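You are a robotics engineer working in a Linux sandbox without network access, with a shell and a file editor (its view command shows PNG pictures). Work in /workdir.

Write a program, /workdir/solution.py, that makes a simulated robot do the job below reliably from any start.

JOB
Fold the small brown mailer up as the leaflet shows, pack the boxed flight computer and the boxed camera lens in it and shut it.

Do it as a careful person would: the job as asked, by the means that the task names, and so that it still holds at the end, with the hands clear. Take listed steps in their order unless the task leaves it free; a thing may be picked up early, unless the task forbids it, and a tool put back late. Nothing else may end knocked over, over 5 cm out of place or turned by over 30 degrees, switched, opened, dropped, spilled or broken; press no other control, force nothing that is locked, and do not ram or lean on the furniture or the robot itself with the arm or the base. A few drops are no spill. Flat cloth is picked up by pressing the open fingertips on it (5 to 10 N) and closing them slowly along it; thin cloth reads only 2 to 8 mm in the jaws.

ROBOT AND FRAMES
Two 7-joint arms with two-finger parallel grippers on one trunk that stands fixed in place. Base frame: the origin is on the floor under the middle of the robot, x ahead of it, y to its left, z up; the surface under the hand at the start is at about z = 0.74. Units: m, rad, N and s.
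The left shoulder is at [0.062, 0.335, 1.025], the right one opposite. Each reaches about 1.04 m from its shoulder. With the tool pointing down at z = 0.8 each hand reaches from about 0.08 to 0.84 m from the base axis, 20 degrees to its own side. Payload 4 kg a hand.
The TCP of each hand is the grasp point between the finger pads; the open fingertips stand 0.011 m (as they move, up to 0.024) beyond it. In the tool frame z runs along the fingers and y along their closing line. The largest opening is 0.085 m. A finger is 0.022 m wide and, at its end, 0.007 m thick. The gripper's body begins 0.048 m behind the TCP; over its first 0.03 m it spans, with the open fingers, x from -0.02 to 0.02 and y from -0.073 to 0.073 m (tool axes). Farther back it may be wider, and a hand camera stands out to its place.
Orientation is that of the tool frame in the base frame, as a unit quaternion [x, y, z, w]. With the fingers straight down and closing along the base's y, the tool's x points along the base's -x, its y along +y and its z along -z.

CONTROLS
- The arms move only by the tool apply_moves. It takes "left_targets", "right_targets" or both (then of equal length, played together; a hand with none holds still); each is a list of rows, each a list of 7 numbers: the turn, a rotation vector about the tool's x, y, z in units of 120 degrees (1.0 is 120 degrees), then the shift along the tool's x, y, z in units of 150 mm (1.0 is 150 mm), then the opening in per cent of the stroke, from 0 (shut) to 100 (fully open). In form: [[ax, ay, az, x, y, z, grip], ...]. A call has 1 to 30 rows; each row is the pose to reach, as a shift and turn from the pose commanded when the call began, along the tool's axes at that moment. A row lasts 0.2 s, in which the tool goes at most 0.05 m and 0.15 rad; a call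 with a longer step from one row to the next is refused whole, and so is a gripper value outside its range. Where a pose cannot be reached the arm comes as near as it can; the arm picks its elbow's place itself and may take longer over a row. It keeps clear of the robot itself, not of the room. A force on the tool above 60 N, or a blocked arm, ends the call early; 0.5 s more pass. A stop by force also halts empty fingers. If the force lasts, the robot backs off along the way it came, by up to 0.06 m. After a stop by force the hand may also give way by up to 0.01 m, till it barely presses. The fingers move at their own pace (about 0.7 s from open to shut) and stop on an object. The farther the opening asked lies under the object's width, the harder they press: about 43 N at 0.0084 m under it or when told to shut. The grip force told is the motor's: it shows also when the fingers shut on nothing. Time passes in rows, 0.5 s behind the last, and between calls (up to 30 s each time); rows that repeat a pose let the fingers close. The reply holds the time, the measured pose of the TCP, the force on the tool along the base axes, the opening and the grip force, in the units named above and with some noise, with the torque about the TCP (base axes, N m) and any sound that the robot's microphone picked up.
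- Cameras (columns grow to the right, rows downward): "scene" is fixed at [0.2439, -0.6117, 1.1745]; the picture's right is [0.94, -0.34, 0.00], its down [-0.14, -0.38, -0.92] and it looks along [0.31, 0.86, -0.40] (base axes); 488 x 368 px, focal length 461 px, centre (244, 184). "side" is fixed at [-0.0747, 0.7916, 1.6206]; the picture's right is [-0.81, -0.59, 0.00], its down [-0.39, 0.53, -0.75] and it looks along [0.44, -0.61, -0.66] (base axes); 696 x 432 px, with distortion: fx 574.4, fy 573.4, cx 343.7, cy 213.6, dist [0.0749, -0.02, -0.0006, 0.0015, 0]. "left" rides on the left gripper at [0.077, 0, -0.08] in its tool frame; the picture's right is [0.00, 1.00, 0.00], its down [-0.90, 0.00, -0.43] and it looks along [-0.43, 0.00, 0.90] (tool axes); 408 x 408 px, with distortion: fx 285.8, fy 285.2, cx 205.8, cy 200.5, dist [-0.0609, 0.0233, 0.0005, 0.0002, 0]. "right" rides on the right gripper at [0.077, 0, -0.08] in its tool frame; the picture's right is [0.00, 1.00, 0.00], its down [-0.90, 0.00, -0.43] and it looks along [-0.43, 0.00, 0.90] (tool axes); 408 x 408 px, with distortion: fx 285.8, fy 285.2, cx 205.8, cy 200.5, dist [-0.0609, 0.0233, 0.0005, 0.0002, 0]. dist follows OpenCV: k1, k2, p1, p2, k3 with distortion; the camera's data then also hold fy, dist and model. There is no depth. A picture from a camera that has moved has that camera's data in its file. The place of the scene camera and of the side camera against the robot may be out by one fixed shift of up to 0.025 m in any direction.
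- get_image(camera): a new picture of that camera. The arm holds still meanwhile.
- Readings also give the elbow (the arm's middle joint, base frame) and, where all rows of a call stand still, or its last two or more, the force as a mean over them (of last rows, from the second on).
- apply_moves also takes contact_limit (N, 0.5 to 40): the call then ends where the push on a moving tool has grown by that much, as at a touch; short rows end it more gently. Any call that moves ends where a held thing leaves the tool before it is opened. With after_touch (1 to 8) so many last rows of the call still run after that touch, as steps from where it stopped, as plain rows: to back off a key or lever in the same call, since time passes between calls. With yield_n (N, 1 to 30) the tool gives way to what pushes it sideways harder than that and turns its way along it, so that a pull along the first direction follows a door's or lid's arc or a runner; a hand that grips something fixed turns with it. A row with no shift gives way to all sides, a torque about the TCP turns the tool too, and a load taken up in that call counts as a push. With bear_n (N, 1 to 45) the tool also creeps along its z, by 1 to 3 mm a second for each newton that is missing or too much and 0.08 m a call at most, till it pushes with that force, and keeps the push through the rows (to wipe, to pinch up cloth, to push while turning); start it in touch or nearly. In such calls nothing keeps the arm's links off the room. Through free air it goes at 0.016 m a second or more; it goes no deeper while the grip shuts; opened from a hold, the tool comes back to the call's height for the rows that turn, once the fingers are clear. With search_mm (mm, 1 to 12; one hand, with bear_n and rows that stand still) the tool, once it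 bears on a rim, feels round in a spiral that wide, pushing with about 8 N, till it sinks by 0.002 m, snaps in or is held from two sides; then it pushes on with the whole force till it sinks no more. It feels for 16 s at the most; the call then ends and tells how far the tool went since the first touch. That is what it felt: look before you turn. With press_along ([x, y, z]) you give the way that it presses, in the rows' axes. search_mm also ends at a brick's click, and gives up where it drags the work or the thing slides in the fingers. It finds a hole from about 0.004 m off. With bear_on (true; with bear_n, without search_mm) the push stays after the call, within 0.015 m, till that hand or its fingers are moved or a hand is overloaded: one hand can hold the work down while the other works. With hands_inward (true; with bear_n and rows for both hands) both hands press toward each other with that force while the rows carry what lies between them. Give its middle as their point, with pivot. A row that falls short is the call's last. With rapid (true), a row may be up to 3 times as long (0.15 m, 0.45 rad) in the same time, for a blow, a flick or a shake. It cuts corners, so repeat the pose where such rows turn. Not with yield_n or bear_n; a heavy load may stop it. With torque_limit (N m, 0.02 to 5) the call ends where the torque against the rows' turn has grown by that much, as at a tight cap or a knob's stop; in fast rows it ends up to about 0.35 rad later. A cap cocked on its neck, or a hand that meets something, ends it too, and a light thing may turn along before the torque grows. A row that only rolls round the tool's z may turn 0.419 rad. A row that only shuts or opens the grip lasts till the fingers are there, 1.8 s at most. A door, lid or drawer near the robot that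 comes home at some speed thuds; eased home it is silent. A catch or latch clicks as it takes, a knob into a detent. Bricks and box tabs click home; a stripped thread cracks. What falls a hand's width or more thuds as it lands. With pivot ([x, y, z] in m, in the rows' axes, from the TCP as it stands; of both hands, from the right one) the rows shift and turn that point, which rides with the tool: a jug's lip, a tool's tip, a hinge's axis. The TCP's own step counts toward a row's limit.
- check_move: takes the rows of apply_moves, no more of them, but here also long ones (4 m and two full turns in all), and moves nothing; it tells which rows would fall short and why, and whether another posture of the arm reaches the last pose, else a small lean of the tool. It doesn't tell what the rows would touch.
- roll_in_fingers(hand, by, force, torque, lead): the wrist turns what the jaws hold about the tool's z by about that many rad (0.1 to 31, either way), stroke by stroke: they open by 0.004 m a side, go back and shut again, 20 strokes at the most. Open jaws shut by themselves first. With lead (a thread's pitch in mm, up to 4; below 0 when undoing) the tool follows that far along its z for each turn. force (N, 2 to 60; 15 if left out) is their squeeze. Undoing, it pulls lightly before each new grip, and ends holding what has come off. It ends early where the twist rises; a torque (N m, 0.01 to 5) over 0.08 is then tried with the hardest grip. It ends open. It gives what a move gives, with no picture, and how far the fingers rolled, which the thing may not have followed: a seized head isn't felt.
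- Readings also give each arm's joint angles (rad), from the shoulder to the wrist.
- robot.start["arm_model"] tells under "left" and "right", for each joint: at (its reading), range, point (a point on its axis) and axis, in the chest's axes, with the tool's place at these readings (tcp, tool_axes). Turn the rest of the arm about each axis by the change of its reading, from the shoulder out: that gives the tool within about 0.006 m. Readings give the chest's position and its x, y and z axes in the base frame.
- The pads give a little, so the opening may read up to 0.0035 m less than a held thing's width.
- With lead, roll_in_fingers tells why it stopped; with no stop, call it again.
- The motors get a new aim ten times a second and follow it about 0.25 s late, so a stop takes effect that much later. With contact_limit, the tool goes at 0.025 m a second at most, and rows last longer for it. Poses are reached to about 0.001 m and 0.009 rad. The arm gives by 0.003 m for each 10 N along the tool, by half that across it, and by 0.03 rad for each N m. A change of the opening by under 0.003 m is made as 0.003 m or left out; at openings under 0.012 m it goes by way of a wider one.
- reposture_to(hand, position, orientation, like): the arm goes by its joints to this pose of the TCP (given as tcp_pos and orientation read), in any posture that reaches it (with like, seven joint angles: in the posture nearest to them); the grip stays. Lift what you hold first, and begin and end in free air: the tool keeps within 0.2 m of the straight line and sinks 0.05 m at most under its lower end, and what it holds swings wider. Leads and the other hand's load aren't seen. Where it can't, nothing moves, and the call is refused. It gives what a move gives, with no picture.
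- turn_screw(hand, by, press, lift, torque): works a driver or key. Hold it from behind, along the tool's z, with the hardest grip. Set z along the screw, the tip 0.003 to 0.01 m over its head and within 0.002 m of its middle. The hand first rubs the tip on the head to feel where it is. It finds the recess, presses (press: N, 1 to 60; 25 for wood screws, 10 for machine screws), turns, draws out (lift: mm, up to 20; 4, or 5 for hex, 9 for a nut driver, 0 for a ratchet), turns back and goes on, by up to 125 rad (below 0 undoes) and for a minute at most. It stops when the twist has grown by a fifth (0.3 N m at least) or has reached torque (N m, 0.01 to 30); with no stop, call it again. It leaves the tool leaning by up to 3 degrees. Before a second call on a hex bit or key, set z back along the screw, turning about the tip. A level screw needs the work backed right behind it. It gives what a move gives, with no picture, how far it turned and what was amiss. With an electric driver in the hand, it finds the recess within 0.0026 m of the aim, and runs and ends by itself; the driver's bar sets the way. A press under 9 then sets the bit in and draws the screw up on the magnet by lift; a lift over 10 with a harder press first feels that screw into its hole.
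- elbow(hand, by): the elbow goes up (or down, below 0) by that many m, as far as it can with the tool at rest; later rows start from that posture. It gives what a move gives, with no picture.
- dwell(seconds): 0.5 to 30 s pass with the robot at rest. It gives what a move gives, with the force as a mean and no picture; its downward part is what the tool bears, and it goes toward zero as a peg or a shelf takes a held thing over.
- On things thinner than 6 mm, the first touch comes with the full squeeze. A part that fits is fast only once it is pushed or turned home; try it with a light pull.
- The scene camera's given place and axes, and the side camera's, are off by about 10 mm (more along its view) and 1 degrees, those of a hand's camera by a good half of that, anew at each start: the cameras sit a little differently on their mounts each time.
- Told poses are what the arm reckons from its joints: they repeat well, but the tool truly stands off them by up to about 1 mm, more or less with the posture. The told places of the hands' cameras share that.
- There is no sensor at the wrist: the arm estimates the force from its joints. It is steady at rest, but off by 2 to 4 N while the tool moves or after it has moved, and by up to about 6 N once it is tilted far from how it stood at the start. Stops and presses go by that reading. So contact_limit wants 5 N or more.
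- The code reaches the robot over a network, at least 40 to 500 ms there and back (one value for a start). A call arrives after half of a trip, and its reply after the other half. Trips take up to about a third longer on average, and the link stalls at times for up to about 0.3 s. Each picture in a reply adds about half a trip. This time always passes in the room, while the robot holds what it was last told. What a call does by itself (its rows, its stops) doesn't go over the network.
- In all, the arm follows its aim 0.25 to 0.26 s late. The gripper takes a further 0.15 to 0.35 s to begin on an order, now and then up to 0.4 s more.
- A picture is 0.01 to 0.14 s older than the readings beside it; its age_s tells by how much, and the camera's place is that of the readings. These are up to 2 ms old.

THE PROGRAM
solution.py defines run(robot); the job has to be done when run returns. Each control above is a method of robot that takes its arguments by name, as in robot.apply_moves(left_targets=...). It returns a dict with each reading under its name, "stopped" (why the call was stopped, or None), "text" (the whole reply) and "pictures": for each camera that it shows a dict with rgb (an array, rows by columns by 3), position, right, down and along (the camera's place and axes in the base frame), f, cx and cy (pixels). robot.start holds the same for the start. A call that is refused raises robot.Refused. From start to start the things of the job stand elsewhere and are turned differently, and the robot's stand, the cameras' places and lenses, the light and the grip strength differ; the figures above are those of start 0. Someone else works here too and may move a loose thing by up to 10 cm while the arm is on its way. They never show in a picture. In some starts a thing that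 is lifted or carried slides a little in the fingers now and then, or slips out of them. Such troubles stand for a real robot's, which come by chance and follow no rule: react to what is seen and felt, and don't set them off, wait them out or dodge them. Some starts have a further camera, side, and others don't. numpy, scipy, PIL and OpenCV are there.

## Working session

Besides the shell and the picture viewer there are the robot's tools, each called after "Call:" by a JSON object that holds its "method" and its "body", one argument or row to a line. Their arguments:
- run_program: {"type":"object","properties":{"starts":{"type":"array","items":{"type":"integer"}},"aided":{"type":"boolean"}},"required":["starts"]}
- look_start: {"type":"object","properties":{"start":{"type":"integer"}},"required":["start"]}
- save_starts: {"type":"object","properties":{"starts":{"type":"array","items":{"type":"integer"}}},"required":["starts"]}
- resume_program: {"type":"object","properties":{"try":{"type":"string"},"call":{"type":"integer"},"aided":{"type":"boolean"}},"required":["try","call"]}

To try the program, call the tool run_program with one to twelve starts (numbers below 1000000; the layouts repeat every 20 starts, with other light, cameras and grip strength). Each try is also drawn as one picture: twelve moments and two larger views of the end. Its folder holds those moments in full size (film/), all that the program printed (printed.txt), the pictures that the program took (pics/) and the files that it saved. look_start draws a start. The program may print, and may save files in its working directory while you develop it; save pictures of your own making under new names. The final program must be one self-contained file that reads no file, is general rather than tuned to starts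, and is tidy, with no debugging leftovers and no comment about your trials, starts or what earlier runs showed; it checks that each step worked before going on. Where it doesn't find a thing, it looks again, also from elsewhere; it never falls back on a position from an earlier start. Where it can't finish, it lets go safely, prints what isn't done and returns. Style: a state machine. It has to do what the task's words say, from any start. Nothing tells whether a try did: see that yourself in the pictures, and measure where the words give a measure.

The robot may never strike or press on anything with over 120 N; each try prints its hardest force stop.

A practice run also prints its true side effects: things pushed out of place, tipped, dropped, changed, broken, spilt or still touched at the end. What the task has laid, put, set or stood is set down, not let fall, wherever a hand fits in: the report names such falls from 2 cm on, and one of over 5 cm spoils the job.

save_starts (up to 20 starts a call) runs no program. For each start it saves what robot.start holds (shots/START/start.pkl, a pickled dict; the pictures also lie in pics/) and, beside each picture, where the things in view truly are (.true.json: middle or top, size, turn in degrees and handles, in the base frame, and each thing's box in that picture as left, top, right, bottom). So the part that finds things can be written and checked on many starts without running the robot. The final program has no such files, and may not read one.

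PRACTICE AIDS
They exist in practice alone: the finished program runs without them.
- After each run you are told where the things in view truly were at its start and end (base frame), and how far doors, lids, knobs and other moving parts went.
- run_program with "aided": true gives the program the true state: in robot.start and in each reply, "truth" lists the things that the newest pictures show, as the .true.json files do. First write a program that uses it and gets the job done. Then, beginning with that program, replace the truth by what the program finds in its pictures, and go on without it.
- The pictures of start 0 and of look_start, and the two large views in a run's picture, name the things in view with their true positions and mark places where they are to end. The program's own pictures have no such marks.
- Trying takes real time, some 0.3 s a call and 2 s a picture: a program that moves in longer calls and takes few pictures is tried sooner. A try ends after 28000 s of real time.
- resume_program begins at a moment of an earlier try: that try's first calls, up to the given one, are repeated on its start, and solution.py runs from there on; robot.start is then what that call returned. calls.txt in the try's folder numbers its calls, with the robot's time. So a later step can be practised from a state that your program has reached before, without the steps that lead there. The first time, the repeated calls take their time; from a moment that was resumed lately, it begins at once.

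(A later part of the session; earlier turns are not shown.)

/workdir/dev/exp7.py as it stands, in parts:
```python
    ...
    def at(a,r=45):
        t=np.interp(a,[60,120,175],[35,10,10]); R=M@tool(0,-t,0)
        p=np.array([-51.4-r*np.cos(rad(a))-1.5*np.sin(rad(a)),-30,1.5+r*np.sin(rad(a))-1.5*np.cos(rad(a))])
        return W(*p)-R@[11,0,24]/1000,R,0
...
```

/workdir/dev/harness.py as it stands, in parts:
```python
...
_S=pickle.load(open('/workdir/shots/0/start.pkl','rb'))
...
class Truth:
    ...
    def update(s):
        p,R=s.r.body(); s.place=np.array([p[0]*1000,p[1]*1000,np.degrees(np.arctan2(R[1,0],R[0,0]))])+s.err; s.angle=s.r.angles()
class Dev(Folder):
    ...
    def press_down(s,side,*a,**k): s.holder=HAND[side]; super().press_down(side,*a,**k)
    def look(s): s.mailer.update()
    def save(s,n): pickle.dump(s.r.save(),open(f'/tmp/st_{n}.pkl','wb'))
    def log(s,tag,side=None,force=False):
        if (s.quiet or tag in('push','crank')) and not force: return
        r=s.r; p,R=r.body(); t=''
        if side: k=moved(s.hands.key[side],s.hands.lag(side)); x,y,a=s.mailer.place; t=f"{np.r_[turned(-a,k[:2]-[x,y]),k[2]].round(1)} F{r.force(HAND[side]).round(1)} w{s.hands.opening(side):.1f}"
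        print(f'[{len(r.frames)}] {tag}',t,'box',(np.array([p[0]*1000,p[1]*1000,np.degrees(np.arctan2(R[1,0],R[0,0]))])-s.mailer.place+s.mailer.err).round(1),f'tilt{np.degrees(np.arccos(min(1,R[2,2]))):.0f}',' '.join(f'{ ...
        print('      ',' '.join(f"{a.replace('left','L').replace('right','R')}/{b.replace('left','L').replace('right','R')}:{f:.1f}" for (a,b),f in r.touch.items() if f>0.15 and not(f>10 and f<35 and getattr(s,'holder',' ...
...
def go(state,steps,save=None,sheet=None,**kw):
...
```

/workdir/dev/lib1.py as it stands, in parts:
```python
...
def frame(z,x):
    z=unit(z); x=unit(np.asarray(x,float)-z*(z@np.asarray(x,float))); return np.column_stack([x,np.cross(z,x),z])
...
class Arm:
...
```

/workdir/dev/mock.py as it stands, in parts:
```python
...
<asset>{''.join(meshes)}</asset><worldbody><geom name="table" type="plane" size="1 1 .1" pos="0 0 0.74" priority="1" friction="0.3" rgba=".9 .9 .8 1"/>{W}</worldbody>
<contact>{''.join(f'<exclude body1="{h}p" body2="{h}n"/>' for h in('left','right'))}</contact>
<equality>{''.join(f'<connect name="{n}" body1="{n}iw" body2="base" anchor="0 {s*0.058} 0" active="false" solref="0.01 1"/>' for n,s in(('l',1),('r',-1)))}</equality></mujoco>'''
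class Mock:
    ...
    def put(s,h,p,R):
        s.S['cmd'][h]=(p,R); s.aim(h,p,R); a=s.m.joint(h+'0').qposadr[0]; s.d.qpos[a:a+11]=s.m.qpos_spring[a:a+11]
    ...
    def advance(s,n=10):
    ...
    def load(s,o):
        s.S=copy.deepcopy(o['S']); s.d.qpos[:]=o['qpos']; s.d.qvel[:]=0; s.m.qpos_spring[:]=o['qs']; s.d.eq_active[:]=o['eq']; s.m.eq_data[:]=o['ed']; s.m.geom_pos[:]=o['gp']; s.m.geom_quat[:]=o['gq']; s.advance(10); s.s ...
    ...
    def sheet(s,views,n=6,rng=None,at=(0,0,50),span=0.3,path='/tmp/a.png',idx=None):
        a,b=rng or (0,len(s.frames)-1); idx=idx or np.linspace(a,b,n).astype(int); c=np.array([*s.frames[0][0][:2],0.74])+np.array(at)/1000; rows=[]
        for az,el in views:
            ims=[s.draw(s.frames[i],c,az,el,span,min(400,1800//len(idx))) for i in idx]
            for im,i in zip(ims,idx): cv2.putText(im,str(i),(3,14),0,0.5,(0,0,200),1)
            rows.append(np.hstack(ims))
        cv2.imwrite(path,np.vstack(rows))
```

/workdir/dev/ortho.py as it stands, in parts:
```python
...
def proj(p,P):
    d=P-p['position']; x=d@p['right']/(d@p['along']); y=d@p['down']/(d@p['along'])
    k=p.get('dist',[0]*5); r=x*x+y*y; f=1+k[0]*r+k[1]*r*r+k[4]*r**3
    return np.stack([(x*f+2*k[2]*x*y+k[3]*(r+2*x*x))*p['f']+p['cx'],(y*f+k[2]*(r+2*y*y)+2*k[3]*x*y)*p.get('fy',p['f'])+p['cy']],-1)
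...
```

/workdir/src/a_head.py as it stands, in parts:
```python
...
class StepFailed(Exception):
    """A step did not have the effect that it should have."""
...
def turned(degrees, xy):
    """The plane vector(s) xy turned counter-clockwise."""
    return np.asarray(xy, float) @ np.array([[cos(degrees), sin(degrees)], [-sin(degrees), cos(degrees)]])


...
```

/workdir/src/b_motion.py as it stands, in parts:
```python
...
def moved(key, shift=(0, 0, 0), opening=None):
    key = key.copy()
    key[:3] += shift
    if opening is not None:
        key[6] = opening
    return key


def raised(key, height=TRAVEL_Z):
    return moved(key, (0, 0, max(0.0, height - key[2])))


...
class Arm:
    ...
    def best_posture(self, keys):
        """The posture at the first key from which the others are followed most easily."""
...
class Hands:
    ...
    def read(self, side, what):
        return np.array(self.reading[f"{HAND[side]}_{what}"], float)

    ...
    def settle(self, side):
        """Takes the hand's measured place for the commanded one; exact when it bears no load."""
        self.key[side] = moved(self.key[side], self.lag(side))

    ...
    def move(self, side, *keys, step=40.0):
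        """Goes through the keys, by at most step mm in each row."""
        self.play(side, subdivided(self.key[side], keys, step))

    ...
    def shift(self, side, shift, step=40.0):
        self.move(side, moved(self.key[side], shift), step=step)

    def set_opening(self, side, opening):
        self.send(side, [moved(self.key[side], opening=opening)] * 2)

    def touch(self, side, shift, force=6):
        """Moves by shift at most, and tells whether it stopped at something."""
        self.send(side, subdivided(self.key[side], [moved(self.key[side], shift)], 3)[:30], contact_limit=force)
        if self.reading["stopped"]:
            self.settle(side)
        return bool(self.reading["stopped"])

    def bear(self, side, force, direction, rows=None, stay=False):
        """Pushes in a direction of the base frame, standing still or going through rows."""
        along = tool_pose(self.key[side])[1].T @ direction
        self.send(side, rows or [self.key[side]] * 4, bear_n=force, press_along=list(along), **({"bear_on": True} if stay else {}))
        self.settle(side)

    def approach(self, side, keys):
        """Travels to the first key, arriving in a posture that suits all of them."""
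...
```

View /workdir/start0/pics/000_scene.png

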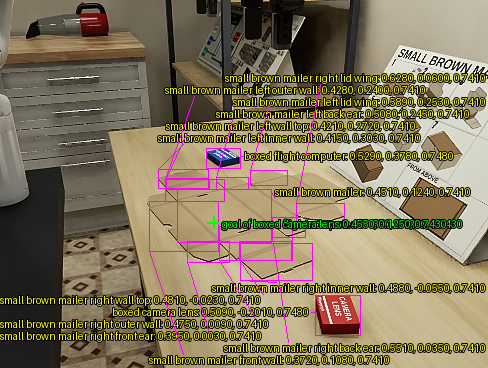

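```bash
cd /workdir; cat > src/d_skills.py <<'EOF'
# ---------------------------------------------------------------- folding

class Folder:
    def key(self, side, u, v, z, bearing=0, lean=(0, 0), opening=0, at=(0, 0)):
        """A key given in the mailer's frame; at is the chosen fingertip point of the upright hand, in u and v."""
        x, y, yaw = self.mailer.place
        bearing, at_u, at_v = side * bearing, at[0], side * at[1]
        return np.array([*(x, y) + turned(yaw, [u, side * v]), z, bearing + yaw, *turned(yaw, [lean[0], side * lean[1]]),
                         opening, at_u * cos(bearing) + at_v * sin(bearing), at_u * sin(bearing) - at_v * cos(bearing)])

    def way(self, side, u, v, z):
        """A direction given in the mailer's frame."""
        return np.array([*turned(self.mailer.place[2], [u, side * v]), z])

    def park(self, side):
        hands = self.hands
        hands.move(side, raised(hands.key[side]), np.array([400, 380 * side, TRAVEL_Z, 0, 0, 0, STROKE, 0, 0]))

    def press_down(self, side, key, force=30, then=()):
        hands = self.hands
        hands.approach(side, [moved(key, (0, 0, 10)), key, *then])
        if not hands.touch(side, (0, 0, -25)):
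            raise StepFailed("nothing to press on")
        hands.bear(side, force, (0, 0, -1), stay=True)

    def hold(self, side, u, v, lean, opening=0):
        self.press_down(side, self.key(side, u, v, 3, bearing=90, lean=(0, lean), opening=opening, at=(0, 11)))

    def let_go(self, side):
        self.hands.shift(side, (0, 0, 25), step=10)
        self.hands.settle(side)

    def crank(self, side, start, inward, radius, then=(), angle=75):
        """Lifts a flat flap by its edge, then lets it spring back to about half the angle."""
        hands = self.hands
        hands.approach(side, [moved(start, -5 * inward + (0, 0, 12)), start, *then])
        if not hands.touch(side, (0, 0, -25)):
            raise StepFailed("no table")
        hands.shift(side, 4 * inward + (0, 0, 0.3))
        hands.bear(side, 12, inward)
        self.log('push', side)

        def arc(a, r=radius):
            return inward * (radius - r * cos(a)) + (0, 0, r * sin(a))
        for a in range(0, angle, 15):
            rows = [moved(hands.key[side], arc(b) - arc(a)) for b in np.linspace(a, a + 15, 11)[1:]]
            hands.bear(side, 12, inward * cos(a + 7) - (0, 0, sin(a + 7)), rows)
            self.log('crank', side)
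            if np.linalg.norm(hands.key[side][:3] - rows[-1][:3]) > 9:
                raise StepFailed("the finger slipped off the flap")
        hands.move(side, moved(start, arc(55, radius + 4)), moved(start, arc(35, radius + 10)), step=6)
        hands.settle(side)
        self.log('released', side)

    @staticmethod
    def catch_path(length):
        """Distances from the hinge and heights by which an upright finger rights a half-raised flap.

        It first rises faster than the flap's edge does, so that friction lifts the edge."""
        return length * np.array([(1.02, 0.08), (0.92, 0.08), (0.76, 0.42), (0.56, 0.66), (0.28, 0.76), (0.03, 0.76)])

    def lift_lid(self, side):
        hands = self.hands

        def far_pad(out, z, opening=STROKE, lean=4):
            return self.key(side, 210.1 + out, 0, z, bearing=90, lean=(lean, 0), opening=opening, at=(opening / 2, 0))

        def pinch(angle, lean, opening=0):
            reach = 159.5
            return self.key(side, 51.4 + reach * cos(angle) - 26 * sin(lean), 0, 1.5 + reach * sin(angle) + 26 * cos(lean),
                            bearing=90, lean=(-lean, 0), opening=opening)
        arc = [pinch(a, np.interp(a, [0, 60], [15, 22])) for a in range(0, 111, 5)]
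        self.hold(-side, 60, 30, 40, opening=60)
        self.crank(side, far_pad(53.9, 0), self.way(side, -1, 0, 0), 53.9, arc)
        hands.move(side, *[far_pad(*p) for p in self.catch_path(53.9)], step=4)
        self.log('righted', side)
        hands.move(side, far_pad(1.5, 27, 50, 0), far_pad(1.5, 27, 8, 0), step=3)
        hands.move(side, pinch(0, 0, 8))
        hands.set_opening(side, 0)
        self.log('pinched', side)
        self.let_go(-side)
        self.hold(-side, -35, 70, 55)
        for i in range(0, len(arc), 6):
            hands.move(side, *arc[i:i + 6], step=8)
            self.log('rise', side)
        hands.move(side, *arc[:11:-1], pinch(56, 20), step=15)
        hands.set_opening(side, 40)
        self.log('open', side)
        hands.shift(side, self.way(side, -15, 0, 45))
        self.let_go(-side)

    def fold_front_wall(self, side):
        hands = self.hands
        self.hold(-side, 22, 35, 35)

        def finger(out, z, v=28):
            return self.key(side, -51.4 - out, v, z, at=(11, 0))

        def behind(angle, radius=46):
            return finger(radius * cos(angle) + 1.5 * sin(angle), 1.5 + radius * sin(angle) - 1.5 * cos(angle))
        sweep = [behind(a) for a in np.linspace(94, 153, 12)]
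        self.crank(side, finger(59.3, 0, -24), self.way(side, 1, 0, 0), 59.3, sweep)
        hands.move(side, finger(62, 35), *[finger(*p) for p in self.catch_path(59.3)[:1]])
        hands.move(side, *[finger(*p) for p in self.catch_path(59.3)], *sweep, step=4)
        self.log('over', side)
        hands.move(side, *sweep[::-3], behind(65, 54), behind(60, 75), step=10)
        self.park(side)
        self.let_go(-side)

    def fold_back_wall(self, side):
        hands = self.hands
        self.hold(-side, 0, 170, 25, opening=68)

        def finger(angle, radius, below=0, v=-40):
            return self.key(side, 51.4 + radius * cos(angle) + 1.5 * sin(angle), v,
                            radius * sin(angle) - 1.5 * cos(angle) + 1.5 - below, lean=(0, 15), at=(-11, 0))
        rise = [finger(a, 160, np.interp(a, [40, 85], [28, 14])) for a in range(40, 91, 5)]
        over = [finger(a, 145) for a in range(95, 131, 5)]
        down = [finger(116, 140), finger(112, 50, v=-20)]
        press = [finger(a, 48, v=-20) for a in range(117, 153, 5)]
        hands.approach(side, [*rise, *over, *down, *press])
        for part in (rise[:5], rise[5:], over, down, press):
            hands.move(side, *part, step=8)
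            self.log('rise', side)
        hands.move(side, finger(118, 55), finger(100, 70), finger(85, 150), finger(70, 170), step=10)
        self.log('back', side)
        self.let_go(-side)
EOF
cat > /tmp/t.py <<'EOF'
exec(open('/workdir/dev/harness.py').read())
d=go(None,[lambda d:d.lift_lid(RIGHT)],'lid',x=0.36)
d.r.sheet([(-90,10),(-140,35)],n=7,span=0.45,at=(80,0,90))
EOF
python3 /tmp/t.py
```

```text
   approach left best 0.19 as is 0.27
   approach right best 0.62 as is 0.66
[143] released [260.7   0.2  33.7] F[0. 0. 0.] w85.0 box [-1.6  0.4 -0.1] tilt0 t37 
       R.padn/table:6.1 R.padn/t:14.6
[175] righted [212.7   0.   41.7] F[3.5 0.1 2.7] w85.2 box [-1.6  0.4 -0.1] tilt0 t86 
       R.padn/t:3.9
[198] pinched [209.9   0.6  27.9] F[-2.5  1.9  1.5] w2.9 box [-0.9  3.7 -0. ] tilt0 t88 
       R.padn/t:19.4 R.padp/t:23.5
   approach left best 1.76 as is 1.84
[248] rise [187.7   0.1  93.2] F[-0.6  0.4 -1.2] w2.9 box [1.  3.1 0. ] tilt0 bw18 l12 t78 
       R.padp/t:21.2 R.padn/t:21.9 L.cam/liw:8.2
[262] rise [133.2   0.3 155.5] F[-0.6  0.9 -3.2] w3.0 box [ 0.6  3.6 -0.1] tilt0 bw49 l9 t53 
       R.padp/t:21.8 R.padn/t:20.1 L.cam/liw:8.4
[276] rise [ 56.    0.4 183.4] F[ 1.5  1.4 -3.9] w2.9 box [ 0.6  3.6 -0.1] tilt0 bw81 l7 t25 
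       R.padp/t:21.5 R.padn/t:20.7 L.cam/liw:9.9
[288] rise [-12.7   0.2 176.8] F[0.9 0.9 5.8] w1.7 box [ 0.5  3.6 -0.2] tilt0 bw106 l7 
       R.padp/t:20.5 R.padn/t:21.3 L.cam/liw:9.9
[306] open [131.7   0.  158.2] F[0. 0. 0.] w40.0 box [ 0.4  3.6 -0.2] tilt0 bw49 t52 
       R.padp/t:19.3 R.padn/t:22.9 L.cam/liw:8.8
[315] end  box [ 0.4  4.  -0.2] tilt0 bw49 t52 
       L.cam/liw:8.0
worst {'left': (np.float64(1.87), array([-0.08,  0.73, -0.07,  2.46, -1.58,  0.91,  0.06])), 'right': (np.float64(0.65), array([ 1.51,  0.32,  0.51,  1.97,  0.27,  0.7 , -2.8 ]))} time 63
36s real
```

```bash
cd /workdir; python3 - <<'EOF'
s=open('src/d_skills.py').read()
s=s.replace("self.hold(-side, -35, 70, 55)","self.hold(-side, -40, 72, 42)")
s+='''
    def fold_ear(self, side, end):
        """Sweeps an ear of the back (end 1) or front (end -1) wall far round, low down where the wall is stiff."""
        hands = self.hands

        def finger(angle, radius=35, z=12):
            clear = 11 * abs(cos(angle)) + 4.6 * abs(sin(angle)) + 1.5
            return self.key(side, end * (53.5 - radius * sin(angle) + clear * cos(angle)),
                            84.8 + radius * cos(angle) + clear * sin(angle), z, lean=(-12 * (end > 0), 45))
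        sweep = [finger(a) for a in np.linspace(-35, 153, 24)]
        start = moved(sweep[0], self.way(side, 0, 40, 0))
        hands.approach(side, [start, *sweep])
        for i in range(0, len(sweep), 8):
            hands.move(side, *sweep[i:i + 8], step=8)
            self.log('ear', side)
        hands.move(side, *sweep[:12:-2], finger(60, 40), finger(35, 50, 20), step=15)
        self.log('back', side)

    def roll_side_wall(self, side):
        hands = self.hands

        def outer_pad(out, z):
            return self.key(side, 0, 149 + out, z, bearing=-180, lean=(0, 4), opening=STROKE, at=(0, STROKE / 2))

        def inner_tip(v, z, lean=0, opening=0):
            return self.key(side, 0, v, z, bearing=-180, lean=(0, lean), opening=opening, at=(0, -6.5 - opening / 2))

        def on_flap(angle, bend=95, radius=50):
            v, z = (88.1, 1.5) + turned(angle, (59.2, 0) + turned(bend, (radius, -1.5)))
            return inner_tip(v, z, np.interp(angle, [20, 60], [30, 0]))

        def jaws(inner, outer, z):
            return self.key(side, 0, (inner + outer) / 2, z, bearing=-180, opening=outer - inner)
        catch = [inner_tip(149 + out, z, 30) for out, z in self.catch_path(63)]
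        rise = [on_flap(a, np.interp(a, [0, 60, 90], [92, 92, 78])) for a in range(0, 91, 6)]
        tuck_in = [jaws(44, 106, 70), jaws(44, 104, 52), jaws(44, 91, 42), jaws(46, 90, 26), jaws(60, 90, 20), jaws(80.5, 89, 20)]
        self.crank(side, outer_pad(64.1, 0), self.way(side, 0, -1, 0), 64.1, [*catch, *rise, *tuck_in])
        hands.move(side, moved(catch[0], self.way(side, 0, 10, 55), opening=STROKE))
        hands.move(side, moved(catch[0], self.way(side, 0, 10, 50)), catch[0])
        hands.move(side, *catch, step=4)
        self.log('caught', side)
        for i in range(0, len(rise), 6):
            hands.move(side, *rise[i:i + 6], step=6)
            self.log('rise', side)
        for key in tuck_in:
            hands.move(side, key, step=3)
            self.log('in', side)
        hands.set_opening(side, 30)
        hands.shift(side, (0, 0, 60))
        self.log('out', side)
'''
open('src/d_skills.py','w').write(s)
s=open('dev/harness.py').read()
s=s.replace("    def look(s): s.mailer.update()\n","    def look(s): s.mailer.update()\n    def put(s,x): s.r.d.qpos[0]=x; s.r.advance(20)\n")
open('dev/harness.py','w').write(s)
EOF
cat > /tmp/t.py <<'EOF'
exec(open('/workdir/dev/harness.py').read())
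d=go('lid',[lambda d:(d.park(LEFT),d.park(RIGHT),d.put(0.47)),lambda d:d.fold_front_wall(RIGHT),lambda d:d.fold_back_wall(RIGHT)],'walls')
d.r.sheet([(-90,10),(-140,35)],n=7,span=0.45,at=(80,0,90))
EOF
python3 /tmp/t.py
```

```text
   approach left best 0.04 as is 0.12
   approach right best 0.08 as is 0.57
   reposture right [ 0.46  0.46 -0.69  1.45  0.3   1.34 -1.17]
[175] released [-106.5   24.1   36.7] F[0. 0. 0.] w0.0 box [1.5 0.1 0.1] tilt0 fw37 bw49 t52 
       R.padp/table:3.5 R.padn/table:3.5 fw/R.padp:6.0 fw/R.padn:7.8
[231] over [-16.4 -28.3  32.7] F[-18.7  -1.1  31.4] w-0.0 box [ 2.7 -0.1  0.9] tilt0 fw137 bw49 t52 lfe-9 rfe-9 
       fw/R.backn:5.8 fw/R.backp:1.6 fw/R.padp:15.8 fw/R.padn:20.1 fw/L.couplern:11.7 base/lfe:95.4 base/rfe:95.4 lfe/low:17.3 rfe/row:17.3 fw/L.backn:2.3
   approach left best 0.09 as is 0.14
   approach right best 1.13 as is 1.19
[330] rise [132.8  40.  117.6] F[ 0.4 -0.5  0.4] w0.0 box [-0.6 -0.1 -0.2] tilt0 fw71 bw60 l2 t54 
       base/lfe:95.4 base/rfe:95.4 fw/L.couplern:13.7 fw/L.backn:2.5 fw/R.padp:15.7 fw/R.padn:19.9 lfe/low:12.3 rfe/row:12.3 R.knucklep/t:0.5
[344] rise [ 53.1  40.  147.4] F[ 0.8 -0.  -0.4] w0.0 box [-1.  -0.1 -0.4] tilt0 fw71 bw86 l6 t52 
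       R.knucklep/t:0.2 R.backp/t:0.4 l/R.backp:0.8
[362] rise [-40.4  40.2 113.8] F[0.8 0.9 1.1] w-0.1 box [-1.5 -0.2 -0.5] tilt0 fw71 bw124 l10 t52 
       l/R.padp:1.7
[381] rise [33.4 20.4 52.8] F[-2.3  1.3 15.5] w-0.2 box [-2.  -0.3 -0.7] tilt0 fw71 bw110 t68 
       l/R.padp:2.8 bw/R.padp:3.7 R.plug/t:12.4
[391] rise [11.6 20.  36.8] F[ 6.4  0.2 39.9] w-0.5 box [-1.9 -0.3 -0.7] tilt0 fw71 bw139 l-31 t62 lbe-14 rbe-14 
       bw/R.padp:30.2 R.plug/t:14.8 base/lbe:212.9 base/rbe:212.9 lbe/low:23.7 rbe/row:23.7
[414] back [111.   40.  160.8] F[ 0.1 -0.1  0.1] w-0.0 box [-3.1 -0.1 -1. ] tilt0 fw71 bw72 l-11 t52 
       base/lbe:104.8 base/rbe:104.8 bw/R.padp:15.0 R.plug/t:10.0 lbe/low:5.8 rbe/row:5.9 l/R.plug:0.6 l/R.knucklen:1.3 l/R.padn:0.3 R.padp/t:0.2
[419] end  box [-3.1 -0.1 -1. ] tilt0 fw71 bw72 l-11 t52 
       L.padp/liw:1.1 L.padn/liw:0.9
worst {'left': (np.float64(1.86), array([-0.1 ,  0.69, -0.09,  2.46, -1.54,  0.9 , -0.  ])), 'right': (np.float64(1.2), array([ 0.39,  1.07, -0.54,  0.23,  0.26,  1.73, -0.56]))} time 84
29s real
```

```bash
cd /workdir; python3 - <<'EOF'
s=open('src/d_skills.py').read()
s=s.replace("self.hold(-side, 22, 35, 35)","self.press_down(-side, self.key(-side, 28, 32, 3, lean=(0, 30), at=(0, 6.5)))")
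s=s.replace("np.linspace(94, 153, 12)","np.linspace(94, 158, 12)")
a=s.index("        over = [finger(a, 145)"); b=s.index("        self.log('back', side)\n        self.let_go(-side)\n\n    def fold_ear")
s=s[:a]+'''        over = [finger(a, 145) for a in range(95, 131, 5)]
        press = [finger(a, 48) for a in range(130, 159, 4)]
        hands.approach(side, [*rise, *over, *press])
        for part in (rise, over, press):
            hands.move(side, *part, step=8)
            self.log('rise', side)
        hands.move(side, *press[::-2], *over[::-2], *rise[:3:-2], finger(55, 175), step=15)
'''+s[b:]
open('src/d_skills.py','w').write(s)
EOF
cat > /tmp/t.py <<'EOF'
exec(open('/workdir/dev/harness.py').read())
d=go('lid',[lambda d:(d.park(LEFT),d.park(RIGHT),d.put(0.46)),lambda d:d.fold_front_wall(RIGHT),lambda d:d.fold_back_wall(RIGHT)],'walls')
d=go('walls',[lambda d:(d.park(LEFT),d.hold(RIGHT,0,60,40,30)),lambda d:d.fold_ear(LEFT,1),lambda d:d.fold_ear(LEFT,-1)],'ears')
d.r.sheet([(90,10),(140,35)],n=7,span=0.35,at=(0,60,60))
EOF
python3 /tmp/t.py
```

```text
   approach left best 0.04 as is 0.25
   approach right best 0.08 as is 0.58
   reposture right [ 0.45  0.45 -0.71  1.47  0.3   1.33 -1.19]
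[170] released [-106.5   24.1   36.7] F[0. 0. 0.] w0.0 box [ 1.3 -0.1  0. ] tilt0 fw37 bw49 t52 
       R.padp/table:3.5 R.padn/table:3.5 fw/R.padp:6.0 fw/R.padn:6.7
[226] over [-15.1 -28.1  30.6] F[-20.2  -0.3  36.3] w0.0 box [ 1.7 -0.2  0.2] tilt0 fw141 bw49 t52 lfe-20 rfe-20 
       fw/R.backn:3.5 fw/R.backp:3.0 fw/R.padp:20.2 fw/R.padn:22.1 base/lfe:260.5 base/rfe:260.3 lfe/low:18.0 rfe/row:18.0
   approach left best 0.11 as is 0.16
   approach right best 0.41 as is 0.46
[347] rise [ 53.1  40.  147.4] F[ 0.8 -0.  -0.5] w0.0 box [-1.  -0.1 -0.4] tilt0 fw75 bw86 l6 t52 lfe-10 rfe-10 
       base/lfe:248.4 base/rfe:248.1 fw/R.padp:19.1 fw/R.padn:20.0 fw/R.backn:0.6 R.knucklep/t:0.3 R.backp/t:0.3 l/R.backp:0.8
[365] rise [-40.4  40.2 113.8] F[1.6 0.1 0.4] w-0.1 box [-1.4 -0.2 -0.5] tilt0 fw75 bw124 l10 t52 lfe-10 rfe-10 
       l/R.padp:1.4
[387] rise [12.4 39.7 32.6] F[17.1 -0.9 40.8] w-0.7 box [-3.6 -0.1 -1.1] tilt0 fw75 bw141 t52 lfe-10 lbe-22 rfe-10 rbe-22 
       l/R.padp:7.6 lbe/low:20.7 rbe/row:20.5 base/lbe:291.5 base/rbe:290.8 bw/R.padp:44.5
[417] back [153.  40. 144.] F[0. 0. 0.] w0.0 box [-4.4 -0.2 -1.3] tilt0 fw75 bw73 t52 lfe-10 lbe-14 rfe-10 rbe-14 
       base/lbe:271.7 base/rbe:270.1 bw/R.padp:39.9 l/R.padp:3.7 l/R.backn:0.3
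[422] end  box [-4.4 -0.2 -1.3] tilt0 fw75 bw73 t52 lfe-10 lbe-14 rfe-10 rbe-14 
       L.padp/liw:1.4 L.padn/liw:0.9
worst {'left': (np.float64(1.86), array([-0.1 ,  0.69, -0.09,  2.46, -1.54,  0.9 , -0.  ])), 'right': (np.float64(0.46), array([ 0.35,  1.  , -0.57,  0.42,  0.26,  1.63, -0.6 ]))} time 85
28s real
   approach right best 0.12 as is 0.80
   reposture right [ 0.35  0.31  0.23  1.81 -0.88  1.1  -1.27]
   approach left best 0.24 as is 0.33
[78] ear [ 55.  127.6  13.7] F[ 8.5 18.2  6. ] w-0.7 box [-14.9 -11.7   9.7] tilt0 fw75 bw84 l-2 t52 lfe-10 lbe-30 rfe-10 rbe-14 rlw-2 
       lbe/L.backp:19.4 R.couplern/rlw:1.5
[88] ear [18.6 94.2 12.4] F[-0.5  4.9  1.5] w-0.2 box [-14.3 -13.8  10.7] tilt0 fw75 bw81 t52 lfe-10 lbe51 rfe-10 rbe-14 
       R.couplern/rlw:0.6 lbe/L.backp:26.8 lbe/L.padp:4.1
[98] ear [25.6 63.3 13.7] F[-1.5 16.   5.2] w-0.4 box [-12.6 -32.6   7.9] tilt0 fw75 bw79 t52 lfe-10 lbe86 rfe-10 rbe-14 rlw-2 
       lbe/L.padp:24.5 R.couplern/rlw:0.6
[109] back [ 35.6 133.3  20. ] F[0. 0. 0.] w0.0 box [-12.7 -32.7   7.9] tilt0 fw75 bw74 t52 lfe-10 lbe19 rfe-10 rbe-14 
       R.couplern/rlw:0.4 lbe/L.padp:7.5 lbe/L.backp:0.6
   approach left best 2.13 as is 2.16
[142] ear [-53.2 122.2  12.2] F[-1.7 -0.4  0.6] w0.0 box [ 0.   0.1 -0. ] tilt0 fw84 bw74 t52 lfe22 lbe19 rfe-10 rbe-14 
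       L.backp/lfe:1.8 fw/R.couplerp:3.2
[152] ear [-19.2  93.2  12. ] F[-1.5  1.2 -0. ] w-0.1 box [ 0.1  0.2 -0.1] tilt0 fw81 bw74 t52 lfe87 lbe19 rfe-10 rbe-14 
       fw/R.couplerp:0.8 L.padp/lfe:2.0
[162] ear [-25.4  60.4  12. ] F[0.5 2.4 0. ] w-0.1 box [ 0.1  0.2 -0. ] tilt0 fw71 bw74 t52 lfe149 lbe19 rfe-10 rbe-14 
       L.padp/lfe:2.8
[173] back [-35.6 133.3  20. ] F[0. 0. 0.] w0.0 box [ 0.1  0.2 -0. ] tilt0 fw75 bw74 t52 lfe81 lbe19 rfe-10 rbe-14 
       L.padp/lfe:2.1
[173] end  box [ 0.1  0.2 -0. ] tilt0 fw75 bw74 t52 lfe81 lbe19 rfe-10 rbe-14 
       
worst {'left': (np.float64(2.18), array([-0.26,  0.77, -0.29,  2.48, -1.78,  0.6 ,  1.74])), 'right': (np.float64(0.2), array([ 0.32,  0.92, -0.58,  0.61,  0.25,  1.53, -0.65]))} time 35
11s real
```

```bash
cd /workdir; python3 - <<'EOF'
import json,glob,numpy as np
for s in range(20):
    T={}
    for f in sorted(glob.glob(f'shots/{s}/pics/*.true.json')):
        j=json.load(open(f)); j=j if isinstance(j,list) else j.get('things',j)
        for t in j: T[t['name']]=t
    if s==0:
        print(T.keys())
        for k in T:
            if 'mailer ' not in k: print(T[k])
    g=lambda n:[t for k,t in T.items() if k==n or (n in k and 'mailer ' not in k and 'goal' not in k)]
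    m=T['small brown mailer']
    print(s,np.round(m['centre'][:2],3),round(m.get('yaw',m.get('turn',0))+90),[(k[:14],np.round(t.get('centre',t.get('top'))[:2],3).tolist()) for k,t in T.items() if 'mailer' not in k and 'goal' not in k])
EOF
```

```text
dict_keys(['small brown mailer', 'boxed flight computer', 'small brown mailer inside', 'boxed camera lens', 'small brown mailer right inner wall', 'small brown mailer right wall top', 'small brown mailer right outer wall', 'small brown mailer right front ear', 'small brown mailer left inner wall', 'small brown mailer left wall top', 'small brown mailer left back ear', 'small brown mailer right back ear', 'small brown mailer left lid wing', 'small brown mailer left outer wall', 'small brown mailer front wall', 'small brown mailer right lid wing'])
{'name': 'small brown mailer', 'centre': [0.451, 0.124, 0.741], 'size': [0.176, 0.103, 0.003], 'yaw': -78.0, 'tilt': 0, 'foot_top_z': [0.74, 0.743], 'box': [282, 222, 363, 291]}
{'name': 'boxed flight computer', 'centre': [0.529, 0.378, 0.748], 'size': [0.072, 0.052, 0.017], 'yaw': 101.0, 'tilt': 0, 'foot_top_z': [0.74, 0.757], 'box': [185, 291, 232, 333]}
{'name': 'boxed camera lens', 'centre': [0.509, -0.201, 0.748], 'size': [0.056, 0.046, 0.017], 'yaw': -108.0, 'tilt': 0, 'foot_top_z': [0.74, 0.757], 'box': [370, 156, 397, 178]}
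0 [0.451 0.124] 12 [('boxed flight c', [0.529, 0.378]), ('boxed camera l', [0.509, -0.201])]
1 [0.432 0.025] -17 [('boxed flight c', [0.457, 0.313]), ('boxed camera l', [0.521, -0.278])]
2 [ 0.438 -0.057] -23 [('boxed flight c', [0.532, 0.256]), ('boxed camera l', [0.497, -0.3])]
3 [0.37 0.  ] -16 [('boxed flight c', [0.482, 0.306]), ('boxed camera l', [0.393, -0.278])]
4 [ 0.469 -0.171] 25 [('boxed flight c', [0.512, 0.182]), ('boxed camera l', [0.523, -0.445])]
5 [0.415 0.121] 9 [('boxed flight c', [0.483, 0.379]), ('boxed camera l', [0.491, -0.208])]
6 [0.428 0.009] 8 [('boxed flight c', [0.388, 0.304]), ('boxed camera l', [0.397, -0.291])]
7 [0.37  0.044] -1 [('boxed flight c', [0.373, 0.339]), ('boxed camera l', [0.363, -0.263])]
8 [ 0.364 -0.143] 27 [('boxed flight c', [0.379, 0.234]), ('boxed camera l', [0.386, -0.402])]
9 [ 0.439 -0.08 ] 112 [('boxed flight c', [0.465, 0.26]), ('boxed camera l', [0.397, -0.323])]
10 [ 0.36  -0.072] 5 [('boxed flight c', [0.393, 0.285]), ('boxed camera l', [0.403, -0.338])]
11 [0.375 0.07 ] -24 [('boxed flight c', [0.341, 0.371]), ('boxed camera l', [0.414, -0.258])]
12 [ 0.435 -0.102] 21 [('boxed flight c', [0.388, 0.336]), ('boxed camera l', [0.399, -0.338])]
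13 [ 0.393 -0.057] -39 [('boxed flight c', [0.432, 0.293]), ('boxed camera l', [0.381, -0.291])]
14 [ 0.499 -0.055] 60 [('boxed flight c', [0.493, 0.305]), ('boxed camera l', [0.526, -0.313])]
15 [0.327 0.04 ] -16 [('boxed flight c', [0.346, 0.398]), ('boxed camera l', [0.43, -0.235])]
16 [ 0.48  -0.014] 14 [('boxed flight c', [0.443, 0.302]), ('boxed camera l', [0.444, -0.312])]
17 [0.454 0.02 ] -54 [('boxed flight c', [0.441, 0.348]), ('boxed camera l', [0.429, -0.317])]
18 [0.412 0.05 ] 112 [('boxed flight c', [0.397, 0.386]), ('boxed camera l', [0.469, -0.253])]
19 [ 0.359 -0.085] -21 [('boxed flight c', [0.392, 0.202]), ('boxed camera l', [0.413, -0.429])]
```

```bash
cd /workdir; python3 - <<'EOF'
s=open('dev/mock.py').read()
s=s.replace("""for h in('left','right'))}</contact>""","""for h in('left','right'))}{''.join(f'<exclude body1="base" body2="{n}"/>' for n in('lfe','rfe','lbe','rbe'))}</contact>""")
open('dev/mock.py','w').write(s)
EOF
cat > /tmp/t.py <<'EOF'
exec(open('/workdir/dev/harness.py').read())
arm=Arm(_S['arm_model']['left'],np.array(_S['chest position']),1)
def K(u,v,z,b,lu,lv,x): return np.array([x+u,v,z,b,lu,lv,0,0,0.])
for x in(460,480,500):
  for b in(0,-180,-90):
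    out=[]
    for keys in([K(100,160,12,b,0,45,x),K(100,120,12,b,0,45,x),K(20,95,12,b,-12,45,x),K(25,58,12,b,-12,45,x)],[K(-100,160,12,b,0,45,x),K(-100,120,12,b,0,45,x),K(-20,95,12,b,0,45,x),K(-25,58,12,b,0,45,x)],
        [K(0,170,3,b,0,4,x),K(0,210,5,b,0,30,x),K(0,100,100,b,0,20,x),K(0,70,20,b,0,0,x)]):
        q,c=arm.best_posture([raised(keys[0]),*keys]); out.append(f'{c:.2f} {q.round(1)}')
    print(x,b,*out)
EOF
python3 /tmp/t.py
```

```text
460 0 0.25 [ 0.   0.6  0.3  1.5  2.2 -1.4 -2.6] 0.82 [-0.2  0.2  0.   2.1  2.3 -1.2 -2.5] 0.19 [ 0.6  0.3  0.3  1.6 -0.2  1.3 -0.2]
460 -180 0.25 [ 0.   0.6  0.2  1.5  2.2 -1.4  0.5] 0.82 [-0.2  0.2 -0.   2.1  2.3 -1.2  0.7] 0.28 [-0.4  0.6 -1.3  1.6  0.5  1.4  2.3]
460 -90 0.25 [ 0.   0.6  0.2  1.5  2.2 -1.4 -1.1] 0.82 [-0.2  0.2 -0.   2.1  2.3 -1.2 -0.9] 0.19 [ 0.6  0.3  0.4  1.6 -0.2  1.3  1.4]
480 0 0.16 [ 0.   0.6  0.3  1.4 -0.9  1.4  0.5] 0.54 [-0.2  0.2 -0.   2.1  2.3 -1.2 -2.5] 0.12 [ 0.5  0.3  0.3  1.5 -0.2  1.3 -0.2]
480 -180 0.16 [ 0.   0.6  0.2  1.4  2.2 -1.4  0.5] 0.54 [-0.2  0.2 -0.   2.1  2.3 -1.2  0.6] 0.26 [-0.4  0.6 -1.2  1.5  0.5  1.4  2.3]
480 -90 0.16 [ 0.   0.6  0.3  1.4  2.2 -1.5 -1.1] 0.54 [-0.2  0.2 -0.   2.1  2.3 -1.2 -0.9] 0.13 [ 0.5  0.3  0.3  1.5 -0.2  1.3  1.4]
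500 0 0.11 [ 0.   0.7  0.3  1.3 -0.9  1.5  0.5] 0.36 [-0.2  0.2  0.   2.   2.3 -1.2 -2.5] 0.09 [ 0.4  0.4  0.2  1.5 -0.2  1.3 -0.2]
500 -180 0.10 [ 0.   0.7  0.2  1.3  2.2 -1.5  0.4] 0.36 [-0.1  0.2  0.1  2.   2.3 -1.3  0.6] 0.26 [-0.3  0.6 -1.2  1.4  0.5  1.4  2.3]
500 -90 0.10 [ 0.   0.7  0.3  1.3  2.2 -1.5 -1.1] 0.36 [-0.2  0.2 -0.   2.   2.3 -1.2 -1. ] 0.09 [ 0.4  0.4  0.2  1.5 -0.1  1.3  1.4]
```

```bash
cd /workdir; cat > /tmp/t.py <<'EOF'
import sys; sys.path.insert(0,'dev')
import pickle,cv2,numpy as np
from ortho import proj
out=[]
for s in range(20):
    S=pickle.load(open(f'shots/{s}/start.pkl','rb')); p=S['pictures']['scene']
    Y,X=np.meshgrid(np.arange(0.6,-0.6,-0.0033),np.arange(0.9,0.1,-0.0033))
    P=np.stack([X,Y,0*X+0.74],-1); m=proj(p,P).astype('f4')-0.5
    im=cv2.remap(np.ascontiguousarray(p['rgb'][:,:,::-1]),m[...,0],m[...,1],cv2.INTER_LINEAR)
    for x in(0.3,0.6,0.7): r=int((0.9-x)/0.0033); im[r,::3]=(0,0,255)
    cv2.putText(im,f"{s} {'side' in S['pictures']}",(3,14),0,0.5,(0,255,255),1); out.append(im)
cv2.imwrite('/tmp/a.png',np.vstack([np.hstack(out[i:i+5]) for i in range(0,20,5)]))
EOF
python3 /tmp/t.py
```

```text
(no output)
```

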